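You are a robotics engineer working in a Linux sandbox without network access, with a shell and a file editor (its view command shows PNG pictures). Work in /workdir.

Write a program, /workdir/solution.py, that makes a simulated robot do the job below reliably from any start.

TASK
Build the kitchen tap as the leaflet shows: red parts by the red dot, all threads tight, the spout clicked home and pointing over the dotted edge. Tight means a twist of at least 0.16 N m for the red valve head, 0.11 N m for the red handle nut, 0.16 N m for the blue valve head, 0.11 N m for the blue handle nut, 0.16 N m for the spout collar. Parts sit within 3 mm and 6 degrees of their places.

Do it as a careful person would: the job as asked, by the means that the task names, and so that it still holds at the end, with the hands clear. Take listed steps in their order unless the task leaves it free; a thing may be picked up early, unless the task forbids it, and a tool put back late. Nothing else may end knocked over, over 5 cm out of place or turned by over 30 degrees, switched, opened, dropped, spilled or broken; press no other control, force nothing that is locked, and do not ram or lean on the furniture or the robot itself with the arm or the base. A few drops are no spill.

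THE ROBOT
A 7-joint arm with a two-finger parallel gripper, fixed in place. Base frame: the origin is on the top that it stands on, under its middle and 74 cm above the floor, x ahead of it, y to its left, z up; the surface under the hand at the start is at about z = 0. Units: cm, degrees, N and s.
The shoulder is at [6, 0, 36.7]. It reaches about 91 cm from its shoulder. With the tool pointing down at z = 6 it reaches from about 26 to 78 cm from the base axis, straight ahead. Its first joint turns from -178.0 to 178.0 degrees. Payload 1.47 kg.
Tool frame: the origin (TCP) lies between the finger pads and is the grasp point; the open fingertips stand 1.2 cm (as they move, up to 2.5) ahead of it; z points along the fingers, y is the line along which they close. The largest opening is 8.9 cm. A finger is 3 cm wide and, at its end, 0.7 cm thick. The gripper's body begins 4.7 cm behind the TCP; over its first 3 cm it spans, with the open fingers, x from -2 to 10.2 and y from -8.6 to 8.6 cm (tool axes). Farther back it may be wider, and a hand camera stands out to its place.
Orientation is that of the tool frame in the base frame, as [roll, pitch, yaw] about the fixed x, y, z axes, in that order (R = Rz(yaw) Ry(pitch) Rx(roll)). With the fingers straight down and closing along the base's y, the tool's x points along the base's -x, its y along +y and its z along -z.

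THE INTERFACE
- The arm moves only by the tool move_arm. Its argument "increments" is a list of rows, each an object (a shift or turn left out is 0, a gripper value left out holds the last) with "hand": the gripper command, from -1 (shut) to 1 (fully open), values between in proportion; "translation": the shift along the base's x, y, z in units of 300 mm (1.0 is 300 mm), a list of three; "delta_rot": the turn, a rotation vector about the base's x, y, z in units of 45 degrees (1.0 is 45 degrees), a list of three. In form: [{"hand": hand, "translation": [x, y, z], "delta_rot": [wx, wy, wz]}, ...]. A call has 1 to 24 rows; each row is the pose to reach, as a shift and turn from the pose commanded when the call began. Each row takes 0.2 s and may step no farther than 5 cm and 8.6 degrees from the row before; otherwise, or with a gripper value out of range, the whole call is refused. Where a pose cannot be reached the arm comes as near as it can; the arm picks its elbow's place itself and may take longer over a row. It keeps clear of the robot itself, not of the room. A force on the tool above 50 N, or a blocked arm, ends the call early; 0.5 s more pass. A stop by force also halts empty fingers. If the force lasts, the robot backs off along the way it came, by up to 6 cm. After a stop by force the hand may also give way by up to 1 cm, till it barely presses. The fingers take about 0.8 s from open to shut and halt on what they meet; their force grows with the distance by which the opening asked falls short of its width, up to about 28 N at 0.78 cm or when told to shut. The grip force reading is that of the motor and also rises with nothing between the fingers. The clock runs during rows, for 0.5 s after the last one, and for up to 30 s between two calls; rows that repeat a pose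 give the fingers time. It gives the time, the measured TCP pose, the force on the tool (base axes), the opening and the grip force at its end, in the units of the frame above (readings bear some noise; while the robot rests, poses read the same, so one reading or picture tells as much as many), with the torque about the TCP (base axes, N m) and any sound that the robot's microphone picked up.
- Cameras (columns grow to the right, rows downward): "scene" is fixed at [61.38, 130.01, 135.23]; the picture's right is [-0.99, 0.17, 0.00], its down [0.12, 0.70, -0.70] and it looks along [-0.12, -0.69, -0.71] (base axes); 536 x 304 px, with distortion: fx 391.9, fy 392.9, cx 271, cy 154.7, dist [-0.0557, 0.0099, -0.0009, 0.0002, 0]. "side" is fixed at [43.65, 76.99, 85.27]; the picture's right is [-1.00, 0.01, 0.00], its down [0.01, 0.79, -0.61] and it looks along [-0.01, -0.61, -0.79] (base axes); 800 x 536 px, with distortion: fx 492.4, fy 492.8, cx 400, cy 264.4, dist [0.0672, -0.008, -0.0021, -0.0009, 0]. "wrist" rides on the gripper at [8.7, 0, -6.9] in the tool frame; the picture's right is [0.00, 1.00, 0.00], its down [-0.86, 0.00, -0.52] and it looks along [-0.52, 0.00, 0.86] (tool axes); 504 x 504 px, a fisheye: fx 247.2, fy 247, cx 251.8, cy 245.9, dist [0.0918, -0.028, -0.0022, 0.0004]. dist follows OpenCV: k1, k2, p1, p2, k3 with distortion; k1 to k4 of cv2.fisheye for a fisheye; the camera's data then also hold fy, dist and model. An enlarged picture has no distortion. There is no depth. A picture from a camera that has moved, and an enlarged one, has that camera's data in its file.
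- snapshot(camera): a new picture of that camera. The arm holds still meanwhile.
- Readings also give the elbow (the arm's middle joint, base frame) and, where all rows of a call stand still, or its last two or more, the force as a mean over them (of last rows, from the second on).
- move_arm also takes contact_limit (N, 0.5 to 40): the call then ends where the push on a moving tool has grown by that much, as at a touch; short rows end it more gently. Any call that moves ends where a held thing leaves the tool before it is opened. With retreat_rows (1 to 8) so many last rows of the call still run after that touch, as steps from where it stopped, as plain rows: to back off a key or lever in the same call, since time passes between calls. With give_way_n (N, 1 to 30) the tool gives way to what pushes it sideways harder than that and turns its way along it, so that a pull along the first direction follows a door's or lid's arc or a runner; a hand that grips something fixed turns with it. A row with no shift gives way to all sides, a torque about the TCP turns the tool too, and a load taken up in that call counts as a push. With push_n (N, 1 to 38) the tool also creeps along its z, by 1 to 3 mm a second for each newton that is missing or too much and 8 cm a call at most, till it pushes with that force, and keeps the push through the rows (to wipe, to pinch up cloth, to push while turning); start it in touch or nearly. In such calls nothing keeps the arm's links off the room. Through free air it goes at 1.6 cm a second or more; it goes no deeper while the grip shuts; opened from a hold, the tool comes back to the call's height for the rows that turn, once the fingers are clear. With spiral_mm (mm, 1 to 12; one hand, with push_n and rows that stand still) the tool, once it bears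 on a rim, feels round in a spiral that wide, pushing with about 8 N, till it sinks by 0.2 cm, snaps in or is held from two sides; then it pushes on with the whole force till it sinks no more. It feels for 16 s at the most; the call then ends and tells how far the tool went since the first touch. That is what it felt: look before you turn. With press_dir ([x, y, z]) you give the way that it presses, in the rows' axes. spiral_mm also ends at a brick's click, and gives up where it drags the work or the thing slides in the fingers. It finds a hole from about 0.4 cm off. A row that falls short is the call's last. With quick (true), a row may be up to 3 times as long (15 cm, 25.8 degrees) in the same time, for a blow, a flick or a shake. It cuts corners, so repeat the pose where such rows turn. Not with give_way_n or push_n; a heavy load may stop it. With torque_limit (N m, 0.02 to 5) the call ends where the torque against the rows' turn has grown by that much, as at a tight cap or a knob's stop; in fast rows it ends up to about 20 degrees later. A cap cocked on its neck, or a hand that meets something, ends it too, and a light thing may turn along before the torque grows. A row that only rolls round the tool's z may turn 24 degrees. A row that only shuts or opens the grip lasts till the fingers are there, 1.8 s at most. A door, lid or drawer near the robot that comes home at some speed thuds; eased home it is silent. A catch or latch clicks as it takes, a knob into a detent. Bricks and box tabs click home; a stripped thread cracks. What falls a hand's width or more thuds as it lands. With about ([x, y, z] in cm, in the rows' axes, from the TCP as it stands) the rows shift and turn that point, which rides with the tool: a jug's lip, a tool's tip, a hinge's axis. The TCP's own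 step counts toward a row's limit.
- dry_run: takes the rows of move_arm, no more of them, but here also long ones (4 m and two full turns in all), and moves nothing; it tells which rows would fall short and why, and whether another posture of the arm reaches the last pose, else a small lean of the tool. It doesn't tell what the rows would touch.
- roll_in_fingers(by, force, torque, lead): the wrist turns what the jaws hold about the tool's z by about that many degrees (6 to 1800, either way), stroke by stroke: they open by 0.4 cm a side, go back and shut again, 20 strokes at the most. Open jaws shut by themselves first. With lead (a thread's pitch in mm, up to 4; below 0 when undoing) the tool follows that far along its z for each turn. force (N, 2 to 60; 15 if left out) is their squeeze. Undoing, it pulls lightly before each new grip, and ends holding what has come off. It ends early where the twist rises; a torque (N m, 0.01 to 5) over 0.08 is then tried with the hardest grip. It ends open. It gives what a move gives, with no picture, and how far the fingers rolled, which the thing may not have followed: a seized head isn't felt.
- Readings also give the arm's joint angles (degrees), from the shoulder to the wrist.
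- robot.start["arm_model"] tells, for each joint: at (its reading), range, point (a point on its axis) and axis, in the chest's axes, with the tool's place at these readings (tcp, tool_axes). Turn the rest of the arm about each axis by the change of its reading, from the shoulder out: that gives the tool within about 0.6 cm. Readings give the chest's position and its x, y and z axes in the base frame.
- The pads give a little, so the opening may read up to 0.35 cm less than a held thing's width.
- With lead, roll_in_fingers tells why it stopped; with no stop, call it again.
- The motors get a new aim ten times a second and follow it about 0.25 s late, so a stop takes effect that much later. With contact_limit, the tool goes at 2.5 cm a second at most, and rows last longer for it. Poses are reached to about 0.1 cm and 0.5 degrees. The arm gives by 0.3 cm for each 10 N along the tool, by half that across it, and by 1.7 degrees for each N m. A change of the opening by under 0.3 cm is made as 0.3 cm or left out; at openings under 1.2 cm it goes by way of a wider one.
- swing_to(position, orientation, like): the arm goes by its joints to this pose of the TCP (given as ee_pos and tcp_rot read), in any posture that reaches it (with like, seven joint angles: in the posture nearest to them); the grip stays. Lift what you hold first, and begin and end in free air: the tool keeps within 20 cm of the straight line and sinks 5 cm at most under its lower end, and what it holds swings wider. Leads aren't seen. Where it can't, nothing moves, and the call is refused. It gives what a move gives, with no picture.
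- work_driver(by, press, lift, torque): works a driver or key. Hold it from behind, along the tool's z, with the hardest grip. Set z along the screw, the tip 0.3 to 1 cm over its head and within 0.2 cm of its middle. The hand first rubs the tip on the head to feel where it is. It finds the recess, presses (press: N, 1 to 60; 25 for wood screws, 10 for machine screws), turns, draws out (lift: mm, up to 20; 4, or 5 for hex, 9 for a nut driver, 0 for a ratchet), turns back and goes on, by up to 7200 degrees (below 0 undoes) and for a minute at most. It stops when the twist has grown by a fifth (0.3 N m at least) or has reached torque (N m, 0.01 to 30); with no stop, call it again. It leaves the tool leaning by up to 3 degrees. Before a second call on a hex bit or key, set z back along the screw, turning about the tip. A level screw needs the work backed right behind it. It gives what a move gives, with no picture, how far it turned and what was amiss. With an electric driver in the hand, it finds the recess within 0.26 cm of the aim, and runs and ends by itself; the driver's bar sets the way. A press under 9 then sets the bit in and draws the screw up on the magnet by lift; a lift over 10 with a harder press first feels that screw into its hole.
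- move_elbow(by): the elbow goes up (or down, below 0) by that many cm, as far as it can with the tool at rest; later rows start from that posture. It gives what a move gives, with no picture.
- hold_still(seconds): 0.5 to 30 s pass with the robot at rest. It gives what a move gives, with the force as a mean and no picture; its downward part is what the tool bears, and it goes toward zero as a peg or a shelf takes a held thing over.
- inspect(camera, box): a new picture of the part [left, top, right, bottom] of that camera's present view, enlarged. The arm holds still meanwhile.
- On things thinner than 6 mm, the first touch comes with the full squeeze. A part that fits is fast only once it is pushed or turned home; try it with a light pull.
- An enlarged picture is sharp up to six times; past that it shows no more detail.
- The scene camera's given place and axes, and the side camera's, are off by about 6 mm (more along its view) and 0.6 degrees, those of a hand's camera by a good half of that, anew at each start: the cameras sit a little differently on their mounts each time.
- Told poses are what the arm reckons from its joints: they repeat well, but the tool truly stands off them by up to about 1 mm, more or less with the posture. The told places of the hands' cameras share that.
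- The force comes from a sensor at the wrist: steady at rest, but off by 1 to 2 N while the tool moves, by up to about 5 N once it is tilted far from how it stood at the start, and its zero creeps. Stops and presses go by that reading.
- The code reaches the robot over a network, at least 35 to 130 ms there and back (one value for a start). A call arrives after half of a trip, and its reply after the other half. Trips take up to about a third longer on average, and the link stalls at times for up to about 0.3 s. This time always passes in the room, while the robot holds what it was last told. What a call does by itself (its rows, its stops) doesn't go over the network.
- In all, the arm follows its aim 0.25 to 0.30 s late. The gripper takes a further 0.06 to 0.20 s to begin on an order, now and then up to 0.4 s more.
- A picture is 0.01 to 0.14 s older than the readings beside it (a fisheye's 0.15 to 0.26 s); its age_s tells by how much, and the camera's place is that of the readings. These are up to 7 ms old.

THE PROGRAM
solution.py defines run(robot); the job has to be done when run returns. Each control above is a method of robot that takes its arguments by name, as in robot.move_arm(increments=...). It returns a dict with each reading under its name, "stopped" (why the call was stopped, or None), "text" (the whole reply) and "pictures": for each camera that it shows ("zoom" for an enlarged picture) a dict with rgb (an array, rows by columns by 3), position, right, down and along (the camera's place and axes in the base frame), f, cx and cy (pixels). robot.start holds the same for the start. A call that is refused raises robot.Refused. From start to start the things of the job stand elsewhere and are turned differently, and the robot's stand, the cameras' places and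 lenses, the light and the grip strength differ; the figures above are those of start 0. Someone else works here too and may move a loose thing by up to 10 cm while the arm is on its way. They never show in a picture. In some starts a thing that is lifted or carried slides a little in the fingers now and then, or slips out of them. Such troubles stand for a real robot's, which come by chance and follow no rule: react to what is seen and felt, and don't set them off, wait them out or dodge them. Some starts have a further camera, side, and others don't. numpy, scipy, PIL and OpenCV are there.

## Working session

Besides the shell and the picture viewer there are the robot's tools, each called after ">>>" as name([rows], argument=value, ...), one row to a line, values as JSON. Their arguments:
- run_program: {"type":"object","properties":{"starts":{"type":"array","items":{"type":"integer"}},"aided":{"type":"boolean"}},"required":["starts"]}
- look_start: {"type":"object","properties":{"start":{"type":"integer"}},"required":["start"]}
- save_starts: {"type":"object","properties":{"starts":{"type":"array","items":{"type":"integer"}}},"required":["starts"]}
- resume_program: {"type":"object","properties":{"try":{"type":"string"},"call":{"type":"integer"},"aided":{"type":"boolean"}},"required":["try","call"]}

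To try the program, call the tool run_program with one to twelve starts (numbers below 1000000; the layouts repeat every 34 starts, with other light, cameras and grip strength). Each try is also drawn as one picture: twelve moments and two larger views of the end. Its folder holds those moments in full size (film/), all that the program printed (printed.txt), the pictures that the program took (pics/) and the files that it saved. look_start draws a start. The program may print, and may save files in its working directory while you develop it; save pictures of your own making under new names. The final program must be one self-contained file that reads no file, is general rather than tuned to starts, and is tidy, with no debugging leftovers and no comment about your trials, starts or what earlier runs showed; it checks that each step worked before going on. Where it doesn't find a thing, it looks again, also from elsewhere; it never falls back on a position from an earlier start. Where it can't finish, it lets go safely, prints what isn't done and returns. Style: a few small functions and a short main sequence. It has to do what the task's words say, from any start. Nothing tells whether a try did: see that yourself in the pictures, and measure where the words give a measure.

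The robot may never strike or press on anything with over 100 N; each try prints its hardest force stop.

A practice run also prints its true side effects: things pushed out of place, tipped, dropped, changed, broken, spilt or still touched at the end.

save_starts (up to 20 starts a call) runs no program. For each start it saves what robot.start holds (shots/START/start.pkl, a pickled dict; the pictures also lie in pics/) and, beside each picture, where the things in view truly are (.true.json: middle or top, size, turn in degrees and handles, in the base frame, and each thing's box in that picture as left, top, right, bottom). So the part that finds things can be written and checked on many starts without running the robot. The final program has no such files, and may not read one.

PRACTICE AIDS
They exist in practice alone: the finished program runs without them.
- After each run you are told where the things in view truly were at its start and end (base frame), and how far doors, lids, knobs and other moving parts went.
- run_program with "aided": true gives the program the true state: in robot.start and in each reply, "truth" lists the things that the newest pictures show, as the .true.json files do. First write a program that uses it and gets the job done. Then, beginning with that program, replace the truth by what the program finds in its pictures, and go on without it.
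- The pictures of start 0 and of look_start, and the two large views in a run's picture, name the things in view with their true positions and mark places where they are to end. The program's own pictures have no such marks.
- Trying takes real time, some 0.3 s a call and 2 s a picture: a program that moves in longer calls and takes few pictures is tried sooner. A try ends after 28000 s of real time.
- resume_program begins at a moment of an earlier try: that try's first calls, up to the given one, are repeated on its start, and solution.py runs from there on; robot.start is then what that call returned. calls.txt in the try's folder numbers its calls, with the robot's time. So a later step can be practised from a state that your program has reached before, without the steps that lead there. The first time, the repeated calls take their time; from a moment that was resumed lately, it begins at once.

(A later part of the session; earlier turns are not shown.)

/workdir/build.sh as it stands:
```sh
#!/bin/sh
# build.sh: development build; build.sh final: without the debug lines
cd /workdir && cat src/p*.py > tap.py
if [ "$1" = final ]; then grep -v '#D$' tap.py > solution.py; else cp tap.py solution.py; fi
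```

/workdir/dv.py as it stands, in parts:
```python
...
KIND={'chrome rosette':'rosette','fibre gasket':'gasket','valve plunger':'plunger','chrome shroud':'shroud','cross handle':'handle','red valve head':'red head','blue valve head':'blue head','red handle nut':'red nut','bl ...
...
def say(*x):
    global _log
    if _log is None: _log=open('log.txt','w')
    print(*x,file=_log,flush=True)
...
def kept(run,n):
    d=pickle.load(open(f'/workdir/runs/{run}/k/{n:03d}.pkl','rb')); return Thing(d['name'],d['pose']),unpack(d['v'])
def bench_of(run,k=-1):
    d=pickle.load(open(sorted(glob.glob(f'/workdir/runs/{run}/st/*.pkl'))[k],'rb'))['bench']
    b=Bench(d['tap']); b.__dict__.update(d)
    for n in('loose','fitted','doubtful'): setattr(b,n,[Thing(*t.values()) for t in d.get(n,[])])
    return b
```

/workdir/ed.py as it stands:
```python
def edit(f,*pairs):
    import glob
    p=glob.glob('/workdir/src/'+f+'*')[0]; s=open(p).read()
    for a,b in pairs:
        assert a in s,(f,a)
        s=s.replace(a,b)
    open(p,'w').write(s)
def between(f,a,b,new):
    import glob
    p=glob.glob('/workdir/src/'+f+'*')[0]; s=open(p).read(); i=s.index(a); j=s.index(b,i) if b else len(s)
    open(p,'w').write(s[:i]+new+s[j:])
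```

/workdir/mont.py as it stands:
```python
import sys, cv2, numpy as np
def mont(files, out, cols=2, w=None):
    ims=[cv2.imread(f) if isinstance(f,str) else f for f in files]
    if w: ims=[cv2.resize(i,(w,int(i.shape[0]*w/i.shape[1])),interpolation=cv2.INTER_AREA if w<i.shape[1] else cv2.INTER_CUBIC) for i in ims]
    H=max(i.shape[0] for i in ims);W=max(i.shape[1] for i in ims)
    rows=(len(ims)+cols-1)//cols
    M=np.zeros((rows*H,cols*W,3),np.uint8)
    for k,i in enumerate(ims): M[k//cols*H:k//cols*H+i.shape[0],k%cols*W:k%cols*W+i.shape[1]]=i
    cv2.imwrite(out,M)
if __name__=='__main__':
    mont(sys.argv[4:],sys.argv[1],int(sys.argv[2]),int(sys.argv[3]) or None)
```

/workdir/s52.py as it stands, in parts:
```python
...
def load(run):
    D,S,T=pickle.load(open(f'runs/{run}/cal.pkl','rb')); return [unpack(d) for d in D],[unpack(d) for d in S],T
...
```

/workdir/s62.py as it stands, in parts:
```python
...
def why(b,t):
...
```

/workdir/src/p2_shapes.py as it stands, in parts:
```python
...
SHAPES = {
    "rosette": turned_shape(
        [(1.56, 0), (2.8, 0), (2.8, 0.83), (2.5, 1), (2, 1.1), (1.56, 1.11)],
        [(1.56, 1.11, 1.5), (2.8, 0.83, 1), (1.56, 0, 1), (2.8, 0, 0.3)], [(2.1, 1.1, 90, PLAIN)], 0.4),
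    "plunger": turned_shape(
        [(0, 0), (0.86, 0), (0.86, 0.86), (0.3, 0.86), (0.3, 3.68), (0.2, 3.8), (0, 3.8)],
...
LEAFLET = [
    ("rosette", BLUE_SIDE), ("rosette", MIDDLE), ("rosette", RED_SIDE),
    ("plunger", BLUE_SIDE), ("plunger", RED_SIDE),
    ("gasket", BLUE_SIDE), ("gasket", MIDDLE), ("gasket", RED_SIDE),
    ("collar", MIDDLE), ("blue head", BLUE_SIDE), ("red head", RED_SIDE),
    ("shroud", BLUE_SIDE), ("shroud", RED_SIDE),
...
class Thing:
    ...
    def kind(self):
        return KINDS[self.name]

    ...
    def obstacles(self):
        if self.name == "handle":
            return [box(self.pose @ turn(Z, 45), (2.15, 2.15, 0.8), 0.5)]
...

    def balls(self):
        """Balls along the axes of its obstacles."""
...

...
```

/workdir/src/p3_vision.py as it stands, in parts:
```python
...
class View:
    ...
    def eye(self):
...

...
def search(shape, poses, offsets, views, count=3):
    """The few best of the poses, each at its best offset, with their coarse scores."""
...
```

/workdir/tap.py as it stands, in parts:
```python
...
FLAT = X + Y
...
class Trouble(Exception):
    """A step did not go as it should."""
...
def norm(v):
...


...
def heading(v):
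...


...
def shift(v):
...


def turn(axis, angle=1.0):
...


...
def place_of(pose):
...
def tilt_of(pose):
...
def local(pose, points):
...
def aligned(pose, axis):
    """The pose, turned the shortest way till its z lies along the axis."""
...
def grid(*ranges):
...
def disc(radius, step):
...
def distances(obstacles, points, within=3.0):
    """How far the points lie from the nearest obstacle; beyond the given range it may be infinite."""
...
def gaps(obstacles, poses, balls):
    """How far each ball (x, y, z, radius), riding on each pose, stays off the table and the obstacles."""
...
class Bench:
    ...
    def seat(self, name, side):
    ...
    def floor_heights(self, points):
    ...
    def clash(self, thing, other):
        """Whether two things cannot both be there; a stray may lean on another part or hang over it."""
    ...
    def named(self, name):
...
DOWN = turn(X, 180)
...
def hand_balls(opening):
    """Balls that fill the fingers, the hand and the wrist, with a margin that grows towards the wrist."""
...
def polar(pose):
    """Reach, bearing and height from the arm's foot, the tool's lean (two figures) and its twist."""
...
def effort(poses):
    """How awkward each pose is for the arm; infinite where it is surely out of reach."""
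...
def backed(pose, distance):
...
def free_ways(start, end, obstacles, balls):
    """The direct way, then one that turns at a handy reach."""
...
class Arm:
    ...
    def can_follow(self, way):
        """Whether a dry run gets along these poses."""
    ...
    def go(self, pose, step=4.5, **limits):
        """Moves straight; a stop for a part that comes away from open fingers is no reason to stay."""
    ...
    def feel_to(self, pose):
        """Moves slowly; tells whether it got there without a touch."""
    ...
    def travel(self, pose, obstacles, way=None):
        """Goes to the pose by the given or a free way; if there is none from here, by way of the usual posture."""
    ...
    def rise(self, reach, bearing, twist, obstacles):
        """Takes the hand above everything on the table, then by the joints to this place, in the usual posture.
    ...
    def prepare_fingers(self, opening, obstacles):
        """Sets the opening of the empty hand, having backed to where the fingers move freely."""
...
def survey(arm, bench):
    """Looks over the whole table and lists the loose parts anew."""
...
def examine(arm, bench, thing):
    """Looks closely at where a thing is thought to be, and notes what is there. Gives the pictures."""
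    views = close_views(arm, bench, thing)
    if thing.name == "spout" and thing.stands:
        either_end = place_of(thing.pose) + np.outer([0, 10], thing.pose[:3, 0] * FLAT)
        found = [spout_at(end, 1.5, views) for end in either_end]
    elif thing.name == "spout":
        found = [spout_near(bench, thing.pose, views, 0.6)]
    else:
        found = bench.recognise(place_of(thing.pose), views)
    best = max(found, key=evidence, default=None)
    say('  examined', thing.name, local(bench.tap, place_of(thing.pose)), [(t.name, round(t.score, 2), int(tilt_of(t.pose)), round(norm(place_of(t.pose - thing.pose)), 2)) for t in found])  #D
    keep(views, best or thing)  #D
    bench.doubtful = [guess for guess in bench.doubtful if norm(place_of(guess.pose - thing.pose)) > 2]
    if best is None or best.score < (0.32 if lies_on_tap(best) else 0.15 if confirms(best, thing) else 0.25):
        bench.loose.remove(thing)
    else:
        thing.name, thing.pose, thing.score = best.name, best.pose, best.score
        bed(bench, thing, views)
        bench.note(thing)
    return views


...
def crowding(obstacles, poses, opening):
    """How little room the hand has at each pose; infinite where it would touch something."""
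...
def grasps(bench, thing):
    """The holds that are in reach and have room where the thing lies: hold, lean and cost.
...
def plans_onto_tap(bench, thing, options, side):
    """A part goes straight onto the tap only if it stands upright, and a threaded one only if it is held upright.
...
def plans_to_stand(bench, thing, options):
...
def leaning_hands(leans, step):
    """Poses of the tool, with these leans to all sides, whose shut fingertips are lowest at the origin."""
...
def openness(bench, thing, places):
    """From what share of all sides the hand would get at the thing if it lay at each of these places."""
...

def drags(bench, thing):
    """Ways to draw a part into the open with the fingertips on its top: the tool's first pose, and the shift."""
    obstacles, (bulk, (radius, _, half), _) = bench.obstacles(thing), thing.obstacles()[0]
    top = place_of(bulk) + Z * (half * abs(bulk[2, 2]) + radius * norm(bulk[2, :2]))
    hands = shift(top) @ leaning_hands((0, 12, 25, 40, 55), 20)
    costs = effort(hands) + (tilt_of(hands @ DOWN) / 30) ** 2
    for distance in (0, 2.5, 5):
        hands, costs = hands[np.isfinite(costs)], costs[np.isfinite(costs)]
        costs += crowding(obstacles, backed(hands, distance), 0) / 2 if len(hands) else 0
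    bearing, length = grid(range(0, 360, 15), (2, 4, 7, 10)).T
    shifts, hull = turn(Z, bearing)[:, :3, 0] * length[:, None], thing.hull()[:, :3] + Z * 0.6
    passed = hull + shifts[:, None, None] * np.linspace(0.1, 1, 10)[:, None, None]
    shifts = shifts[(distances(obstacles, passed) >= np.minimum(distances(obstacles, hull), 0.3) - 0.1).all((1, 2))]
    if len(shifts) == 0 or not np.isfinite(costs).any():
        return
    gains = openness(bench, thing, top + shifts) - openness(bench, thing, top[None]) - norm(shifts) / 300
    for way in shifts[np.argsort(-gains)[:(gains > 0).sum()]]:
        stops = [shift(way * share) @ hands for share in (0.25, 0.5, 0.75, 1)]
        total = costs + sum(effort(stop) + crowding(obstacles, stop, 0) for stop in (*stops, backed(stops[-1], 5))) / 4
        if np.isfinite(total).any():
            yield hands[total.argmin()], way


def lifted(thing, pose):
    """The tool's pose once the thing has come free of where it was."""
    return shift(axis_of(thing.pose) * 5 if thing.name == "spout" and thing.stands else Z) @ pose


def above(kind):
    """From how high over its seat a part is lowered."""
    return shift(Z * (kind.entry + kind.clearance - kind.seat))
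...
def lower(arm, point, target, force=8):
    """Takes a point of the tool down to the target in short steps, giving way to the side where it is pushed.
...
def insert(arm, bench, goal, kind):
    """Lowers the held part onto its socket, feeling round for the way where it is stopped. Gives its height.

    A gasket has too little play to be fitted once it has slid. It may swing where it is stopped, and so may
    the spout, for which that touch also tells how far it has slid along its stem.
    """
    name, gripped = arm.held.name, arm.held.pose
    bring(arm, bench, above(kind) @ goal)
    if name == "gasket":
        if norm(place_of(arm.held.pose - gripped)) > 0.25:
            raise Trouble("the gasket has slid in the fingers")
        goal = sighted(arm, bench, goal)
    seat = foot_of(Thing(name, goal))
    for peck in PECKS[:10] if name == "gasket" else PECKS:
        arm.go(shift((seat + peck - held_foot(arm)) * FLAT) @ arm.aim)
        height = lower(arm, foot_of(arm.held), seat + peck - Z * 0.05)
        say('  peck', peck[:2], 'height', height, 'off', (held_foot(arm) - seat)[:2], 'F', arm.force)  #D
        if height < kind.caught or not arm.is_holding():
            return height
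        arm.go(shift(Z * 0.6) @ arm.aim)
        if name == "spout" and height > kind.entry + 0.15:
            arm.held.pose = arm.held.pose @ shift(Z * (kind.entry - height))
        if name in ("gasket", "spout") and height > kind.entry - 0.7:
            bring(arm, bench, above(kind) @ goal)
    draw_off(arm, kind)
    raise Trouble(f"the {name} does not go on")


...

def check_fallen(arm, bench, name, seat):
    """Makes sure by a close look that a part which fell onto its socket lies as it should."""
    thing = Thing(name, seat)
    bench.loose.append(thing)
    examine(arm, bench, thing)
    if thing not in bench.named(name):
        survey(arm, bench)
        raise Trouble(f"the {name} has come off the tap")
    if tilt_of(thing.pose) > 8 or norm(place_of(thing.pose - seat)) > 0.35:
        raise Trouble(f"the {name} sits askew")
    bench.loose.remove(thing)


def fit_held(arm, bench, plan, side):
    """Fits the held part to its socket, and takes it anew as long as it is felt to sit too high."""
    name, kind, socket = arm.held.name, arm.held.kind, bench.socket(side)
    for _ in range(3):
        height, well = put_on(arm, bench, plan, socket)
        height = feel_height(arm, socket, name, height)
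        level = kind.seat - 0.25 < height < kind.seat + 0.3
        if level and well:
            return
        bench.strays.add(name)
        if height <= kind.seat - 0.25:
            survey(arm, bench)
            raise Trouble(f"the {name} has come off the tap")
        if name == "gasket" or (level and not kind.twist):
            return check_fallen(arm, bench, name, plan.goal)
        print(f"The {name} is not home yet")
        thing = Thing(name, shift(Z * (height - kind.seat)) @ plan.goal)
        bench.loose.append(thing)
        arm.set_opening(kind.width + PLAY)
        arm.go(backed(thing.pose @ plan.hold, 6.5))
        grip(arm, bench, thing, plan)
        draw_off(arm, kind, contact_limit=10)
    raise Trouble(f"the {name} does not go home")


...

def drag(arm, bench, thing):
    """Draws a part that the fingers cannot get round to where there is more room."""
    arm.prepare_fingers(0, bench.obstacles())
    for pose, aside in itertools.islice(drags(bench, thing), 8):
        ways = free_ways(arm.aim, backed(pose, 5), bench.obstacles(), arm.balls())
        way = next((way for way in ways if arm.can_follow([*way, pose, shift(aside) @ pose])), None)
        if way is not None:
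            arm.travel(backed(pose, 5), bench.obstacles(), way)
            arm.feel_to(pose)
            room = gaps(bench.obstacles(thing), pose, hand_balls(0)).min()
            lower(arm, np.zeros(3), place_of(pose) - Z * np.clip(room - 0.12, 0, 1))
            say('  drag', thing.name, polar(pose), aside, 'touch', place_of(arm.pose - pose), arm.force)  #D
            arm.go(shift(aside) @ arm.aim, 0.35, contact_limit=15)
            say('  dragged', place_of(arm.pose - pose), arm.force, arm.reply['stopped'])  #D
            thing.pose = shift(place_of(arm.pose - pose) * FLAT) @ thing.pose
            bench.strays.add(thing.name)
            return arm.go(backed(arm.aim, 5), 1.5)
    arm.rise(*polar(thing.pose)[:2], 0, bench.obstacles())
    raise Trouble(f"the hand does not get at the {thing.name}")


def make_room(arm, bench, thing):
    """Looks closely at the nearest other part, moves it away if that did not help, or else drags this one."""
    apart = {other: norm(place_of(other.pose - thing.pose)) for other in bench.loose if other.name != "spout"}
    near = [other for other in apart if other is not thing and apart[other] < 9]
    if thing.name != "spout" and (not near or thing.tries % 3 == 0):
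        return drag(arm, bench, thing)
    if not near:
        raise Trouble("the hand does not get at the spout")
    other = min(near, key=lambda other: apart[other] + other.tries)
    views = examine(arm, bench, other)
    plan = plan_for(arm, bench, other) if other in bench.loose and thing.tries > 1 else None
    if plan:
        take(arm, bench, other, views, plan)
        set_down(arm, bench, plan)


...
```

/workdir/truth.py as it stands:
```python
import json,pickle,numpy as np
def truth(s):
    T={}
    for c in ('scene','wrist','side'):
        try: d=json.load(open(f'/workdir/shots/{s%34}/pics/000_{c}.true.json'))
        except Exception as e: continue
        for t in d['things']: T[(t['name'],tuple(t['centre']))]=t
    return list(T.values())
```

```bash
cd /workdir; for r in 017_start11 018_start45 019_start45; do echo $r; grep -A12 "== collar" runs/$r/log.txt | cut -c1-220; head -3 runs/$r/log.txt | cut -c1-150; tail -3 runs/$r/printed.txt; done; ls shots | head -50; python3 - <<'E'
import json
for s in (11,45):
    try:
        j=json.load(open(f'/workdir/shots/{s}/pics/000_scene.true.json'))
        print(s,str(j)[:200])
        for t in (j if isinstance(j,list) else j.get('things',[])):
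            if 'collar' in str(t) or 'spout' in str(t): print(t)
    except Exception as e: print(e)
E
```

```text
017_start11
  swing from [-13.5, -15.4, 12.0, 123.8, 3.3, 71.3, -2.8]
  swung to [0.0, -15.1, 0.0, 123.9, 0.0, 71.2, 0.3] None
018_start45
  swing from [-39.3, -23.4, 33.6, 127.0, 13.1, 73.3, -11.5]
  swung to [0.3, -18.8, -0.2, 127.2, -0.2, 71.8, 0.1] None
tap seen 0.11
Trying again: there is no room to take the gasket
Trying again: there is no room to take the gasket
dev limit
019_start45
== collar 0 clock 601.3 real 961
== blue head -1 clock 601.3 real 961
== red head 1 clock 601.3 real 961
== shroud -1 clock 601.3 real 961
== shroud 1 clock 601.3 real 961
== handle -1 clock 601.3 real 961
== handle 1 clock 601.3 real 961
== blue nut -1 clock 601.3 real 961
== red nut 1 clock 601.3 real 961
== spout 0 clock 601.3 real 961
== aim clock 601.3 real 961
== end clock 601.3 real 961
  swing from [-39.0, -23.3, 33.3, 127.0, 12.9, 73.2, -11.5]
  swung to [-0.4, -18.9, 0.3, 127.2, 0.1, 71.7, 0.2] None
tap seen 0.12
Trying again: the arm did not get above the table
Looking for the gasket again
BUILT
0
1
10
11
12
13
14
15
16
17
18
19
2
20
21
22
23
24
25
26
27
28
29
3
30
31
32
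33
4
5
6
7
8
9
11 {'time_s': 0.0, 'things': [{'name': 'chrome rosette', 'centre': [32.3, 5.4, 1.8], 'size': [5.6, 5.6, 1.1], 'yaw': -86.0, 'tilt': 0, 'foot_top_z': [1.2, 2.3], 'box': [228, 105, 241, 116]}, {'name': 'fi
[Errno 2] No such file or directory: '/workdir/shots/45/pics/000_scene.true.json'
```

```bash
cd /workdir; python3 - <<'E'
import glob,re,collections,os
ok=collections.defaultdict(list); far=collections.defaultdict(list)
for d in sorted(glob.glob('runs/0*_start*')):
    s=int(re.search(r'start(\d+)',d).group(1)); 
    if not os.path.exists(d+'/log.txt'): continue
    L=open(d+'/log.txt').read(); P=open(d+'/printed.txt').read() if os.path.exists(d+'/printed.txt') else ''
    n=len(re.findall(r'felt ',L)); steps=len(re.findall('^== ',L,re.M))
    if 'BUILT' in P and n>=17: ok[s%34].append(d[5:])
    elif n>=5: far[s%34].append(f'{d[5:]}:{n}')
for k in range(34): print(k,ok[k],'' if ok[k] else far[k])
E
```

```text
0 ['018_start34'] 
1 ['027_start69'] 
2 [] ['018_start36:8']
3 ['028_start105'] 
4 [] ['015_start4:8', '018_start38:17', '034_start106:15']
5 ['018_start39'] 
6 ['027_start74'] 
7 [] ['015_start7:5', '019_start41:6']
8 ['029_start144'] 
9 ['028_start111'] 
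10 ['028_start112'] 
11 [] ['014_start11:5', '018_start45:7', '034_start113:8']
12 [] ['014_start12:6', '015_start12:8', '018_start46:8', '034_start114:15']
13 ['018_start47'] 
14 ['027_start82'] 
15 ['027_start83'] 
16 [] ['027_start84:16', '028_start118:17', '029_start152:17', '034_start186:15']
17 ['029_start119'] 
18 ['022_start52'] 
19 ['022_start53'] 
20 [] ['021_start54:5', '028_start88:18', '034_start156:11']
21 ['028_start89'] 
22 ['027_start90'] 
23 ['022_start57'] 
24 ['029_start92'] 
25 [] ['018_start59:15', '034_start127:11']
26 ['022_start60'] 
27 [] ['018_start61:7']
28 ['022_start62'] 
29 ['022_start63'] 
30 ['022_start64'] 
31 ['029_start99'] 
32 ['029_start100'] 
33 ['029_start135'] 
```

```bash
cd /workdir; cat > s64.py <<'E'
"is there a plan for every part of every layout, in the leaflet's order?"
from dv import *
import os
best={}
for d in sorted(glob.glob('runs/0*_start*')):
    f=sorted(glob.glob(d+'/st/*.pkl'))
    if not f: continue
    try: b=bench_of(d[5:],0)
    except Exception as e: continue
    if len(b.fitted)==0 and len(b.loose)>=17 and b.holder is not None: best[int(re.search(r'start(\d+)',d).group(1))%34]=d[5:]
for L in map(int,sys.argv[1:]):
    if L not in best: print(L,'no state'); continue
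    b=bench_of(best[L],0); s=f'{L} {best[L]} {len(b.loose)}:'
    for name,side in LEAFLET:
        res=[]
        for t in b.named(name):
            if tilt_of(t.pose)<15 and name!='spout':
                p=aligned(t.pose,Z); p[2,3]=b.floor_heights(place_of(p)[None])[0]-SHAPES[name].foot
                if abs(p[2,3]-t.pose[2,3])<.7: t.pose=p
            G=grasps(b,t); ok=bool(G) and (next(plans_onto_tap(b,t,G,side),None) is not None or (name!='spout' and next(plans_to_stand(b,t,G),None) is not None))
            res.append((ok,len(G),t))
            if ok: break
        if not res: s+=f' [{name} missing]'
        else:
            ok,n,t=res[-1]
            if not ok or n<15: s+=f' [{name} {"ok" if ok else "NO"} {n} tilt {tilt_of(t.pose):.0f} r{polar(t.pose)[0]:.0f}]'
            b.loose.remove(t)
        b.fitted.append(Thing(name,b.seat(name,side)))
    print(s,flush=True)
E
(timeout 500 ./py s64.py 2 4 7 11 12 > /tmp/o1 2>&1 &  timeout 500 ./py s64.py 16 20 25 27 0 > /tmp/o2 2>&1; wait); cat /tmp/o1 /tmp/o2
```

```text
2 018_start36 18: [spout ok 6 tilt 1 r36]
4 034_start106 18: [spout ok 6 tilt 2 r33]
7 018_start41 18: [blue nut ok 9 tilt 33 r15] [spout ok 6 tilt 2 r34]
11 034_start113 18: [collar NO 0 tilt 29 r77] [spout ok 1 tilt 2 r74]
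12 034_start114 18: [blue nut NO 0 tilt 24 r11] [spout ok 6 tilt 2 r29]
16 034_start186 18: [spout ok 1 tilt 2 r74]
20 034_start156 18: [spout ok 1 tilt 2 r74]
25 034_start127 18: [blue nut ok 10 tilt 33 r15] [spout ok 6 tilt 2 r34]
27 034_start129 18: [shroud NO 0 tilt 107 r52] [spout ok 7 tilt 2 r29]
0 034_start102 18: [spout ok 5 tilt 2 r37]
```

```bash
cd /workdir; (timeout 500 ./py s64.py 1 3 5 6 8 9 10 13 14 15 17 18 > /tmp/o1 2>&1 &  timeout 500 ./py s64.py 19 21 22 23 24 26 28 29 30 31 32 33 > /tmp/o2 2>&1; wait); cat /tmp/o1 /tmp/o2; cat > s65.py <<'E'
from s62 import *
for run,name in (('034_start114','blue nut'),('034_start129','shroud'),('034_start127','blue nut')):
    b=bench_of(run,0); k=[n for n,_ in LEAFLET].index(name); early={n for n,_ in LEAFLET[:k]}
    print('=====',run,'tap',place_of(b.tap),heading(b.tap[:3,0]))
    b.loose=[t for t in b.loose if t.name not in early]
    for t in b.named(name): print(t.score,local(b.tap,place_of(t.pose))); why(b,t)
    s=int(run[9:])%34
    for t in truth(s):
        if KIND.get(t['name'])==name: print('truth',t)
E
cat truth.py; ./py s65.py
```

```text
1 027_start69 18: [spout ok 7 tilt 2 r33]
3 028_start105 18: [spout ok 7 tilt 2 r38]
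5 018_start39 18: [spout ok 6 tilt 2 r40]
6 027_start74 18: [spout ok 6 tilt 2 r33]
8 029_start144 18: [spout ok 6 tilt 2 r37]
9 028_start111 18: [spout ok 7 tilt 2 r37]
10 028_start112 18: [spout ok 6 tilt 2 r29]
13 019_start47 18: [spout ok 6 tilt 2 r29]
14 027_start82 18: [spout ok 6 tilt 2 r40]
15 027_start83 18: [blue nut ok 14 tilt 26 r14] [spout ok 6 tilt 2 r33]
17 029_start119 18: [blue nut NO 0 tilt 25 r17] [spout ok 6 tilt 2 r36]
18 034_start120 18: [rosette NO 0 tilt 174 r74] [red nut ok 2 tilt 20 r39] [spout ok 6 tilt 2 r29]
19 022_start53 18: [blue nut NO 0 tilt 25 r12] [spout ok 6 tilt 2 r29]
21 028_start89 18: [spout ok 6 tilt 2 r39]
22 027_start90 18: [blue nut NO 0 tilt 24 r11] [spout ok 6 tilt 2 r29]
23 022_start57 18: [spout ok 6 tilt 2 r36]
24 029_start92 18: [spout ok 6 tilt 2 r37]
26 034_start128 18: [blue nut NO 0 tilt 22 r11] [spout ok 6 tilt 2 r29]
28 022_start62 18: [spout ok 6 tilt 2 r35]
29 022_start63 18: [spout ok 6 tilt 2 r37]
30 026_start64 18: [red head NO 0 tilt 97 r77] [blue nut NO 0 tilt 32 r11] [spout ok 6 tilt 2 r29]
31 029_start99 18: [spout ok 6 tilt 2 r37]
32 029_start100 18: [spout ok 6 tilt 2 r40]
33 029_start135 18: [spout ok 6 tilt 2 r36]
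import json,pickle,numpy as np
def truth(s):
    T={}
    for c in ('scene','wrist','side'):
        try: d=json.load(open(f'/workdir/shots/{s%34}/pics/000_{c}.true.json'))
        except Exception as e: continue
        for t in d['things']: T[(t['name'],tuple(t['centre']))]=t
    return list(T.values())
===== 034_start114 tap [32.24 30.04  0.  ] 89.91771856737078
0.38260140321930797 [-28.17  14.88   2.05]
blue nut [17.32  1.89  2.05] [ 0.32 -0.26  0.91] [11.47  9.47] floor [1.19]
[('blue nut', array([17.3,  1.9,  2.1]))]
grasps 0
plans 0
deep enough 1286
in reach 160 2486
7.0 0.44 0.52 [ 11.41   8.75   4.32  22.42  21.87 -38.31] [-0.86 -0.23  2.09] -2.24 [  0.   0. -21.   6.] -2.24 [  0.   0. -21.   6.]
7.0 0.43 0.58 [ 11.72   8.56   4.25  23.68  20.57 -53.52] [-0.63  0.    2.12] -2.65 [  0.   0. -21.   6.] -2.65 [  0.   0. -21.   6.]
14.0 0.44 0.64 [ 11.63   7.86   4.29  26.28  27.82 -37.16] [-0.59 -0.16  2.18] -4.3 [  0.   0. -21.   6.] -4.3 [  0.   0. -21.   6.]
7.0 0.44 0.64 [ 11.58   9.54   4.32  24.03  20.16 -54.5 ] [-0.89  0.    2.09] -2.44 [  0.   0. -21.   6.] -2.44 [  0.   0. -21.   6.]
14.0 0.44 0.73 [ 11.75   8.41   4.29  29.27  24.77 -53.52] [-0.62  0.    2.18] -5.0 [  0.   0. -21.   6.] -5.0 [  0.   0. -21.   6.]
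18.0 0.44 0.76 [ 11.76   7.37   4.26  28.4   31.28 -36.52] [-0.44 -0.12  2.22] -5.09 [  0.   0. -21.   6.] -5.09 [  0.   0. -21.   6.]
18.0 0.44 0.86 [ 11.85   7.78   4.26  32.2   27.49 -52.99] [-0.45  0.    2.22] -6.0 [  0.   0. -21.   6.] -6.0 [  0.   0. -21.   6.]
22.0 0.44 0.9 [ 11.89   6.91   4.22  30.47  34.77 -35.9 ] [-0.28 -0.08  2.25] -5.61 [  0.   0. -21.   6.] -5.61 [  0.   0. -21.   6.]
14.0 0.71 0.72 [ 11.91   7.4    4.22  28.83  25.29 -52.51] [-0.35  0.    2.23] -5.22 [  0.   0. -21.   6.] -5.22 [  0.   0. -21.   6.]
22.0 0.44 1.01 [ 11.94   7.17   4.22  35.1   30.25 -52.48] [-0.29  0.    2.25] -6.0 [  0.   0. -21.   6.] -6.0 [  0.   0. -21.   6.]
7.0 1.0 0.47 [ 11.63   7.86   4.31  22.08  22.21 -37.42] [-0.6  -0.16  2.2 ] -2.4 [  0.   0. -21.   6.] -2.4 [  0.   0. -21.   6.]
30.0 0.44 1.2 [ 12.14   6.05   4.1   34.44  41.85 -34.72] [0.04 0.01 2.27] -6.0 [  0.   0. -21.   6.] -6.0 [  0.   0. -21.   6.]
[array([-57.9 ,   8.29,   0.86]), array([1.58, 8.34, 0.86])]
truth {'name': 'blue handle nut', 'centre': [17.3, 1.8, 2.0], 'size': [2.3, 2.2, 1.6], 'yaw': -90.0, 'tilt': 0, 'foot_top_z': [1.2, 2.8], 'box': [492, 186, 501, 194]}
===== 034_start129 tap [51.12  5.6  -0.  ] 45.163192645916276
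0.6634463692381078 [-20.54  -8.27   2.75]
shroud [ 42.5  -14.8    2.75] [-0. -0.  1.] [ 39.39 -22.07] floor [0.]
[('shroud', array([ 42.5, -14.8,   2.8]))]
grasps 1828
0.0 0.02591135869866734 [ 39.39 -22.08   4.4    0.2   -0.02   7.08] [0.   0.   1.65]
0.0 0.026230077152666495 [ 39.39 -22.08   4.4    0.2   -0.02  -7.92] [0.   0.   1.65]
0.0 0.03767123350218518 [ 39.39 -22.08   4.4    0.2   -0.02  22.08] [0.   0.   1.65]
0.0 0.038746033281411255 [ 39.39 -22.08   4.4    0.2   -0.02 -22.92] [0.   0.   1.65]
0.0 0.06564510987523853 [ 39.39 -22.08   4.4    0.2   -0.02  37.08] [-0.    0.    1.65]
plans 2436
0.93 [ 39.39 -22.08   4.4    0.2   -0.02   7.08] [ 33.99 -18.42   5.59  -0.    -0.     3.42] 0.00011459665254114654
0.93 [ 39.39 -22.08   4.4    0.2   -0.02  -7.92] [ 33.99 -18.42   5.59  -0.    -0.     3.42] 0.00011459665254114654
0.94 [ 39.39 -22.08   4.4    0.2   -0.02   7.08] [ 33.99 -18.42   5.59  -0.     0.   -11.58] 0.00011459665254114654
0.94 [ 39.39 -22.08   4.4    0.2   -0.02  -7.92] [ 33.99 -18.42   5.59  -0.     0.   -11.58] 0.00011459665254114654
0.94 [ 39.39 -22.08   4.4    0.2   -0.02   7.08] [ 33.99 -18.42   5.59  -0.    -0.    18.42] 0.00011459665254114654
deep enough 8412
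in reach 3914 3988
0.0 0.0 0.0 [ 39.39 -22.08   4.4    0.2   -0.02   7.08] [0.   0.   1.65] 0.83 [-1.5  -2.8   2.4   0.01] 0.6 [0.8  3.65 0.43 1.  ]
0.0 0.0 0.0 [ 39.39 -22.08   4.4    0.2   -0.02  -7.92] [0.   0.   1.65] 1.08 [-1.5  -2.8   2.4   0.01] 0.6 [0.8  3.65 0.43 1.  ]
0.0 0.0 0.01 [ 39.39 -22.08   4.4    0.2   -0.02  22.08] [0.   0.   1.65] 0.81 [-1.5  -2.8   2.4   0.01] 0.6 [-0.8   3.65  0.43  1.  ]
0.0 0.0 0.01 [ 39.39 -22.08   4.4    0.2   -0.02 -22.92] [0.   0.   1.65] 1.58 [-1.5   2.8   2.4   0.01] 0.6 [0.8  3.65 0.43 1.  ]
7.0 0.0 0.02 [ 39.58 -22.05   4.39  -0.66   6.92   7.06] [ 0.19 -0.05  1.64] 1.0 [-1.5  -2.8   2.4   0.01] 0.54 [-0.8   3.65 -0.77  1.  ]
-7.0 0.0 0.02 [ 39.2  -22.12   4.39   1.06  -6.97   7.11] [-0.19  0.05  1.64] 0.69 [-1.5  -2.8   2.4   0.01] 0.54 [ 0.8  -3.65 -0.77  1.  ]
-7.0 0.0 0.02 [ 39.2  -22.04   4.39  -0.77  -6.96  -7.97] [-0.17  0.1   1.64] 1.04 [-1.5  -2.8   2.4   0.01] 0.54 [ 0.8   3.65 -0.77  1.  ]
7.0 0.0 0.02 [ 39.58 -22.12   4.39   1.15   6.91  -7.87] [ 0.17 -0.1   1.64] 1.18 [-1.5  -2.8   2.4   0.01] 0.54 [-0.8  -3.65 -0.77  1.  ]
7.0 0.0 0.03 [ 39.57 -21.98   4.39  -2.43   6.47  21.99] [0.19 0.   1.64] 1.0 [-1.5  -2.8   2.4   0.01] 0.54 [-0.8   3.65 -0.77  1.  ]
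-7.0 0.0 0.03 [ 39.21 -22.19   4.39   2.84  -6.51  22.18] [-0.19  0.    1.64] 0.63 [-1.5  -2.8   2.4   0.01] 0.54 [ 0.8  -3.65 -0.77  1.  ]
-7.0 0.0 0.03 [ 39.21 -21.97   4.39  -2.54  -6.47 -23.04] [-0.14  0.14  1.64] 1.6 [-1.5   2.8   2.4   0.01] 0.54 [ 0.8   3.65 -0.77  1.  ]
7.0 0.0 0.03 [ 39.57 -22.19   4.39   2.91   6.43 -22.8 ] [ 0.14 -0.14  1.64] 1.62 [-1.5   2.8   2.4   0.01] 0.54 [-0.8   3.65 -0.77  1.  ]
[array([-50.31, -14.93,   1.56]), array([  9.12, -14.89,   1.56])]
0.4242748073427378 [11.1   5.3   2.29]
shroud [55.19 17.21  2.29] [ 0.65  0.71 -0.29] [52.11 19.29] floor [4.5]
[('red nut', array([48. , 26.4,  0.8])), ('shroud', array([55.2, 17.2,  2.3]))]
grasps 0
plans 0
deep enough 0
in reach 0 1324
-7.0 inf inf [ 96.42  32.77  -7.05 -25.7   96.43  13.08] [-4.73  0.   48.01] -22.15 [  0.   0. -30.  10.] -22.15 [  0.   0. -30.  10.]
-14.0 inf inf [ 98.41  33.2   -1.29 -23.59  89.75  12.9 ] [-10.86   0.    48.36] -13.17 [ 9.3 -0.5 -7.8  2.2] -13.17 [ 9.3 -0.5 -7.8  2.2]
-18.0 inf inf [ 99.07  33.36   2.18 -22.51  85.9   12.86] [-14.38   0.    48.04] -9.17 [ 9.3 -0.5 -7.8  2.2] -9.17 [ 9.3 -0.5 -7.8  2.2]
-22.0 inf inf [ 99.36  33.48   5.71 -21.52  82.02  12.87] [-17.87   0.    47.34] -5.05 [ 9.3 -0.5 -7.8  2.2] -5.05 [ 9.3 -0.5 -7.8  2.2]
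-30.0 inf inf [ 73.04  28.07   6.47 -26.74  72.    18.5 ] [-10.64   0.    20.77] -3.02 [ 9.3 -0.5 -7.8  2.2] -3.02 [ 9.3 -0.5 -7.8  2.2]
-38.0 inf inf [ 65.34  25.6    6.73 -27.01  63.29  21.16] [-8.5   0.   12.79] -2.2 [ 9.3  0.5 -7.8  2.2] -2.2 [ 9.3  0.5 -7.8  2.2]
-46.0 inf inf [ 61.7   24.21   6.94 -25.53  55.2   22.73] [-7.56  0.    8.95] -0.78 [ 9.3 -0.5 -7.8  2.2] -0.78 [ 9.3 -0.5 -7.8  2.2]
-54.0 inf inf [ 59.47  23.27   7.11 -23.26  47.42  23.84] [-7.01  0.    6.57] 1.01 [ 9.3 -0.5 -7.8  2.2] 1.01 [ 9.3 -0.5 -7.8  2.2]
-62.0 inf inf [ 57.9   22.55   7.22 -20.55  39.84  24.71] [-6.62  0.    4.87] 2.42 [-1.   -2.15  2.4   0.01] 2.77 [-1.   -2.75  2.23  0.01]
-70.0 inf 2.81 [ 56.68  21.97   7.28 -17.56  32.38  25.44] [-6.29  0.    3.56] 1.51 [-0.5  -2.15  2.4   0.01] 1.83 [-0.5   2.75  2.23  0.01]
-78.0 inf 0.33 [ 55.69  21.46   7.29 -14.36  25.02  26.08] [-5.97  0.    2.49] 0.93 [ 0.   -2.15  2.4   0.01] 1.19 [0.   2.75 2.23 0.01]
-86.0 inf 0.18 [ 54.84  21.02   7.24 -10.99  17.75  26.66] [-5.65  0.    1.6 ] 0.55 [0.   2.15 2.4  0.01] 0.73 [0.   2.75 2.23 0.01]
[array([-18.67,  -1.35,   1.1 ]), array([40.77, -1.31,  1.1 ])]
truth {'name': 'chrome shroud', 'centre': [17.2, -28.6, 2.0], 'size': [4.3, 4.3, 5.5], 'yaw': -55.0, 'tilt': 92, 'foot_top_z': [-0.8, 4.7], 'box': [497, 161, 515, 180]}
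truth {'name': 'chrome shroud', 'centre': [42.4, -14.9, 2.8], 'size': [4.3, 4.3, 5.5], 'yaw': 85.0, 'tilt': 0, 'foot_top_z': [0.0, 5.5], 'box': [419, 200, 427, 213]}
===== 034_start127 tap [40.47 -5.09  0.  ] 44.95399940986421
0.48223655132942794 [-28.15  14.91   2.18]
blue nut [ 10.02 -14.43   2.18] [ 0.24 -0.49  0.84] [ 14.98 -74.45] floor [1.19]
[('blue nut', array([ 10. , -14.4,   2.2]))]
grasps 10
-18.0 4.727205810154304 [ 16.62 -73.35   4.05  -2.42  14.94  10.25] [ 0.36 -0.1   2.48]
-18.0 4.727205810154306 [ 16.62 -73.35   4.05  -2.42  14.94  10.25] [ 0.36 -0.1   2.48]
-7.0 5.468837257368156 [ 15.5  -73.34   4.44  -6.26  25.66  -4.21] [-0.68  0.39  2.2 ]
-7.0 5.468837257368156 [ 15.5  -73.34   4.44  -6.26  25.66  -4.21] [-0.68  0.39  2.2 ]
-30.0 5.823360814954574 [  16.23  -73.57    4.06  -20.01   59.21 -151.85] [ 0.04 -0.    2.27]
plans 30
6.62 [ 16.62 -73.35   4.05  -2.42  14.94  10.25] [ 31.16 -56.08   4.47  -1.23 -17.96  -3.92] 0.00011459665254114654
6.62 [ 16.62 -73.35   4.05  -2.42  14.94  10.25] [ 31.16 -56.08   4.47  -1.23 -17.96  -3.92] 0.00011459665254114654
6.63 [ 16.62 -73.35   4.05  -2.42  14.94  10.25] [ 31.16 -55.91   4.47   3.41 -17.67  10.91] 0.00011459665254114654
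6.63 [ 16.62 -73.35   4.05  -2.42  14.94  10.25] [ 31.16 -55.91   4.47   3.41 -17.67  10.91] 0.00011459665254114654
6.64 [ 16.62 -73.35   4.05  -2.42  14.94  10.25] [ 31.14 -56.26   4.47  -5.78 -17.05 -18.74] 0.00011459665254114654
deep enough 1330
in reach 164 3124
-14.0 0.08 0.13 [ 15.13 -74.37   4.22  -3.47  18.82  11.28] [-0.95  0.25  1.78] -0.8 [ 0.   -3.53 -3.9   1.9 ] -0.73 [-0.5  -3.43 -1.94  1.5 ]
-14.0 0.11 0.13 [ 15.61 -74.02   4.1   -3.36  18.84  10.92] [-0.5   0.13  1.96] -0.35 [-0.5  -2.83 -1.88  1.5 ] -0.5 [-0.5  -3.43 -1.94  1.5 ]
-18.0 0.0 0.29 [ 15.46 -74.13   4.1   -2.63  14.91  11.02] [-0.62  0.17  1.87] -0.73 [ 0.   -3.53 -3.9   1.9 ] -0.59 [-0.5  -3.43 -1.94  1.5 ]
-7.0 0.08 0.23 [ 15.38 -74.19   4.18  -4.76  25.7   11.11] [-0.72  0.19  1.89] -0.38 [-0.5  -2.83 -1.88  1.5 ] -0.53 [-0.5  -3.43 -1.94  1.5 ]
-18.0 0.43 0.15 [ 15.96 -73.78   4.05  -2.53  14.92  10.67] [-0.19  0.05  2.11] -0.22 [ 0.   -3.53 -3.9   1.9 ] -0.35 [-0.5  -3.43 -1.94  1.5 ]
-18.0 0.08 0.51 [ 14.99 -74.48   4.23  -2.72  14.89  11.38] [-1.08  0.29  1.71] -1.21 [ 0.   -3.53 -3.9   1.9 ] -0.92 [ 0.   -4.13 -3.9   1.9 ]
7.0 0.27 0.54 [ 15.56 -74.06   4.26  -7.38  39.45  11.01] [-0.62  0.17  2.06] -1.02 [  0.   0. -21.   6.] -1.02 [  0.   0. -21.   6.]
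7.0 0.44 0.54 [ 15.38 -74.2    4.42  -7.47  39.43  11.15] [-0.86  0.23  2.09] -0.94 [  0.   0. -21.   6.] -0.94 [  0.   0. -21.   6.]
7.0 0.47 0.53 [ 15.37 -73.33   4.43  -4.9   39.65  -5.27] [-0.77  0.44  2.12] -1.33 [  0.   0. -21.   6.] -1.33 [  0.   0. -21.   6.]
14.0 0.27 0.75 [ 15.82 -73.88   4.17  -8.58  46.35  10.85] [-0.36  0.1   2.12] -1.72 [  0.   0. -21.   6.] -1.72 [  0.   0. -21.   6.]
-22.0 0.33 0.74 [ 16.2  -73.62   3.99  -1.76  11.    10.5 ] [ 0.04 -0.01  2.19] -0.25 [ 0.   -3.53 -3.9   1.9 ] -0.23 [-0.5  -3.43 -1.94  1.5 ]
-22.0 0.08 1.02 [ 15.8  -73.89   4.03  -1.81  10.99  10.77] [-0.3   0.08  2.  ] -0.64 [ 0.   -3.53 -3.9   1.9 ] -0.47 [-0.5  -3.43 -1.94  1.5 ]
[array([-57.9 ,   8.16,   0.99]), array([1.54, 8.18, 0.99])]
truth {'name': 'blue handle nut', 'centre': [10.0, -14.5, 2.0], 'size': [2.3, 2.2, 1.6], 'yaw': -135.0, 'tilt': 0, 'foot_top_z': [1.2, 2.8], 'box': [327, 355, 340, 369]}
```

```bash
cd /workdir; cat > e1.py <<'E'
from ed import *
between('p7','def drags(bench, thing):','def lifted(','''def drags(bench, thing):
    """Ways to draw a part into the open with the fingertips on its top: the tool's first pose, and the shift.

    The fingertips need room to sink a little below that top. A place that was tried counts as worse.
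    """
    obstacles, (bulk, (radius, _, half), _) = bench.obstacles(thing), thing.obstacles()[0]
    top = place_of(bulk) + Z * (half * abs(bulk[2, 2]) + radius * norm(bulk[2, :2]))
    sunk = shift(-Z * min(0.9, top[2] - bench.floor_heights(top + disc(1.5, 0.5)).max() - 0.2))
    hands = shift(top) @ leaning_hands((0, 12, 25, 40, 55), 20)
    costs = effort(hands) + (tilt_of(hands @ DOWN) / 30) ** 2
    for drop, distance in ((sunk, 0), *((np.eye(4), distance) for distance in (0, 2.5, 5))):
        hands, costs = hands[np.isfinite(costs)], costs[np.isfinite(costs)]
        costs += crowding(obstacles, backed(drop @ hands, distance), 0) / 2 if len(hands) else 0
    bearing, length = grid(range(0, 360, 15), (2, 4, 7, 10)).T
    shifts, hull = turn(Z, bearing)[:, :3, 0] * length[:, None], thing.hull()[:, :3] + Z * 0.6
    passed = hull + shifts[:, None, None] * np.linspace(0.1, 1, 10)[:, None, None]
    shifts = shifts[(distances(obstacles, passed) >= np.minimum(distances(obstacles, hull), 0.3) - 0.1).all((1, 2))]
    if len(shifts) == 0 or not np.isfinite(costs).any():
        return
    gains = openness(bench, thing, top + shifts) - openness(bench, thing, top[None]) - norm(shifts) / 300
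    for place in (place for name, place in bench.put_down if name == thing.name):
        gains[norm((place_of(thing.pose) + shifts - place)[:, :2]) < 3] /= 3
    for way in shifts[np.argsort(-gains)[:(gains > 0).sum()]]:
        stops = [shift(way * share) @ sunk @ hands for share in (0.25, 0.5, 0.75, 1)]
        total = costs + sum(effort(stop) + crowding(obstacles, stop, 0) for stop in (*stops, backed(stops[-1], 5))) / 4
        if np.isfinite(total).any():
            yield hands[total.argmin()], way


''')
between('p8','def drag(arm, bench, thing):','def make_room(','''def free_depth(obstacles, pose, aside):
    """How far the shut fingers may sink from this pose, all along a shift."""
    poses = shift(np.outer(np.linspace(0, 1, 5), aside) - np.arange(0.1, 2.1, 0.1)[:, None, None] * Z) @ pose
    return 0.1 * np.cumprod(gaps(obstacles, poses, hand_balls(0)).min((1, 2)) > 0.05).sum()


def drag(arm, bench, thing):
    """Draws a part that the fingers cannot get round to where there is more room; it may also stay behind."""
    arm.prepare_fingers(0, bench.obstacles())
    for pose, aside in itertools.islice(drags(bench, thing), 8):
        ways = free_ways(arm.aim, backed(pose, 5), bench.obstacles(), arm.balls())
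        way = next((way for way in ways if arm.can_follow([*way, pose, shift(aside) @ pose])), None)
        if way is not None:
            arm.travel(backed(pose, 5), bench.obstacles(), way)
            arm.feel_to(pose)
            lower(arm, np.zeros(3), place_of(pose) - Z * free_depth(bench.obstacles(thing), pose, aside))
            say('  drag', thing.name, polar(pose), aside, 'touch', place_of(arm.pose - pose), arm.force, free_depth(bench.obstacles(thing), pose, aside))  #D
            arm.go(shift(aside) @ arm.aim, 0.35, contact_limit=15)
            say('  dragged', place_of(arm.pose - pose), arm.force, arm.reply['stopped'])  #D
            way = place_of(arm.pose - pose) * FLAT
            bench.doubtful[:0] = [Thing(thing.name, shift(way * share) @ thing.pose, 0) for share in (0.5, 0)]
            thing.pose = shift(way) @ thing.pose
            bench.put_down.append((thing.name, place_of(thing.pose)))
            bench.strays.add(thing.name)
            arm.go(shift(Z * (pose[2, 3] - arm.aim[2, 3] + 0.3)) @ arm.aim, 1)
            return arm.go(backed(arm.aim, 5), 1.5)
    arm.rise(*polar(thing.pose)[:2], 0, bench.obstacles())
    raise Trouble(f"the hand does not get at the {thing.name}")


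''')
between('p8','def check_fallen(','def fit_held(','''def check_gasket(arm, bench, seat):
    """Makes sure by a close look that a gasket, which is too thin to be felt for certain, lies as it should."""
    gasket = Thing("gasket", seat)
    bench.loose.append(gasket)
    examine(arm, bench, gasket)
    if gasket not in bench.named("gasket"):
        survey(arm, bench)
        raise Trouble("the gasket has come off the tap")
    if tilt_of(gasket.pose) > 8 or norm(place_of(gasket.pose - seat)) > 0.35:
        raise Trouble("the gasket sits askew")
    bench.loose.remove(gasket)


''')
edit('p8',('''        level = kind.seat - 0.25 < height < kind.seat + 0.3
        if level and well:
            return
''','''        if kind.seat - 0.25 < height < kind.seat + 0.3 and (well or not (kind.twist or name == "gasket")):
            return
'''),('''        if name == "gasket" or (level and not kind.twist):
            return check_fallen(arm, bench, name, plan.goal)
''','''        if name == "gasket":
            return check_gasket(arm, bench, plan.goal)
'''))
edit('p6',('''    best = max(found, key=evidence, default=None)
''','''    best = max(found, key=evidence, default=None)
    beside = [seen for seen in found if seen.name == thing.name != best.name and not bench.clash(seen, best)]
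    best = max((seen for seen in beside if seen.score > 0.25), key=evidence, default=best)
'''))
E
./py e1.py; ./build.sh; cat > s66.py <<'E'
from s62 import *
run='034_start113'; b=bench_of(run,8); t,v=kept(run,53)
b.loose=[x for x in b.loose if x.name not in('collar','red nut')]+[t]
def show(b,t):
    for pose,way in itertools.islice(drags(b,t),4): print(polar(pose),way,free_depth(b.obstacles(t),pose,way),len(grasps(b,Thing(t.name,shift(way)@t.pose))) )
show(b,t)
run='034_start102'; b=bench_of(run); t=kept(run,61)[0]; r=kept(run,63)[0]
b.loose=[x for x in b.loose if 'head' not in x.name]+[t,r]; b.strays.add('blue head')
show(b,t); print(b.clash(t,r),len(grasps(b,r))); show(b,r)
E
./py s66.py; grep -n "collar\|^== " runs/034_start113/log.txt | grep "==" | tail -2;  grep "==" runs/034_start102/log.txt | tail -1; cat calls.sh
```

```text
False 0
[29.29 11.94  5.96 -0.   -0.    8.06] [-3.46  2.    0.  ] 2.0 0
[29.29 11.94  5.96 -0.   -0.    8.06] [-2.83  2.83  0.  ] 2.0 4
[29.29 11.94  5.96 -0.   -0.    8.06] [-1.81  6.76  0.  ] 2.0 394
[29.29 11.94  5.96 -0.   -0.    8.06] [-2.    3.46  0.  ] 2.0 102
120:== gasket 1 clock 614.3 real 1214
135:== collar 0 clock 667.4 real 1309
== blue head -1 clock 787.9 real 1627
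#!/bin/sh
grep "^==" runs/$1/log.txt | while read a b c d e f g h; do line="$b $c $d $e $f"; t=$(echo "$a $b $c $d $e $f $g" | sed 's/.*clock \([0-9.]*\).*/\1/'); echo "$(echo $line | sed 's/clock.*//') t=$t call=$(awk -v t=$t '$2<=t+0.001{n=$1} END{print n}' runs/$1/calls.txt)"; done
```

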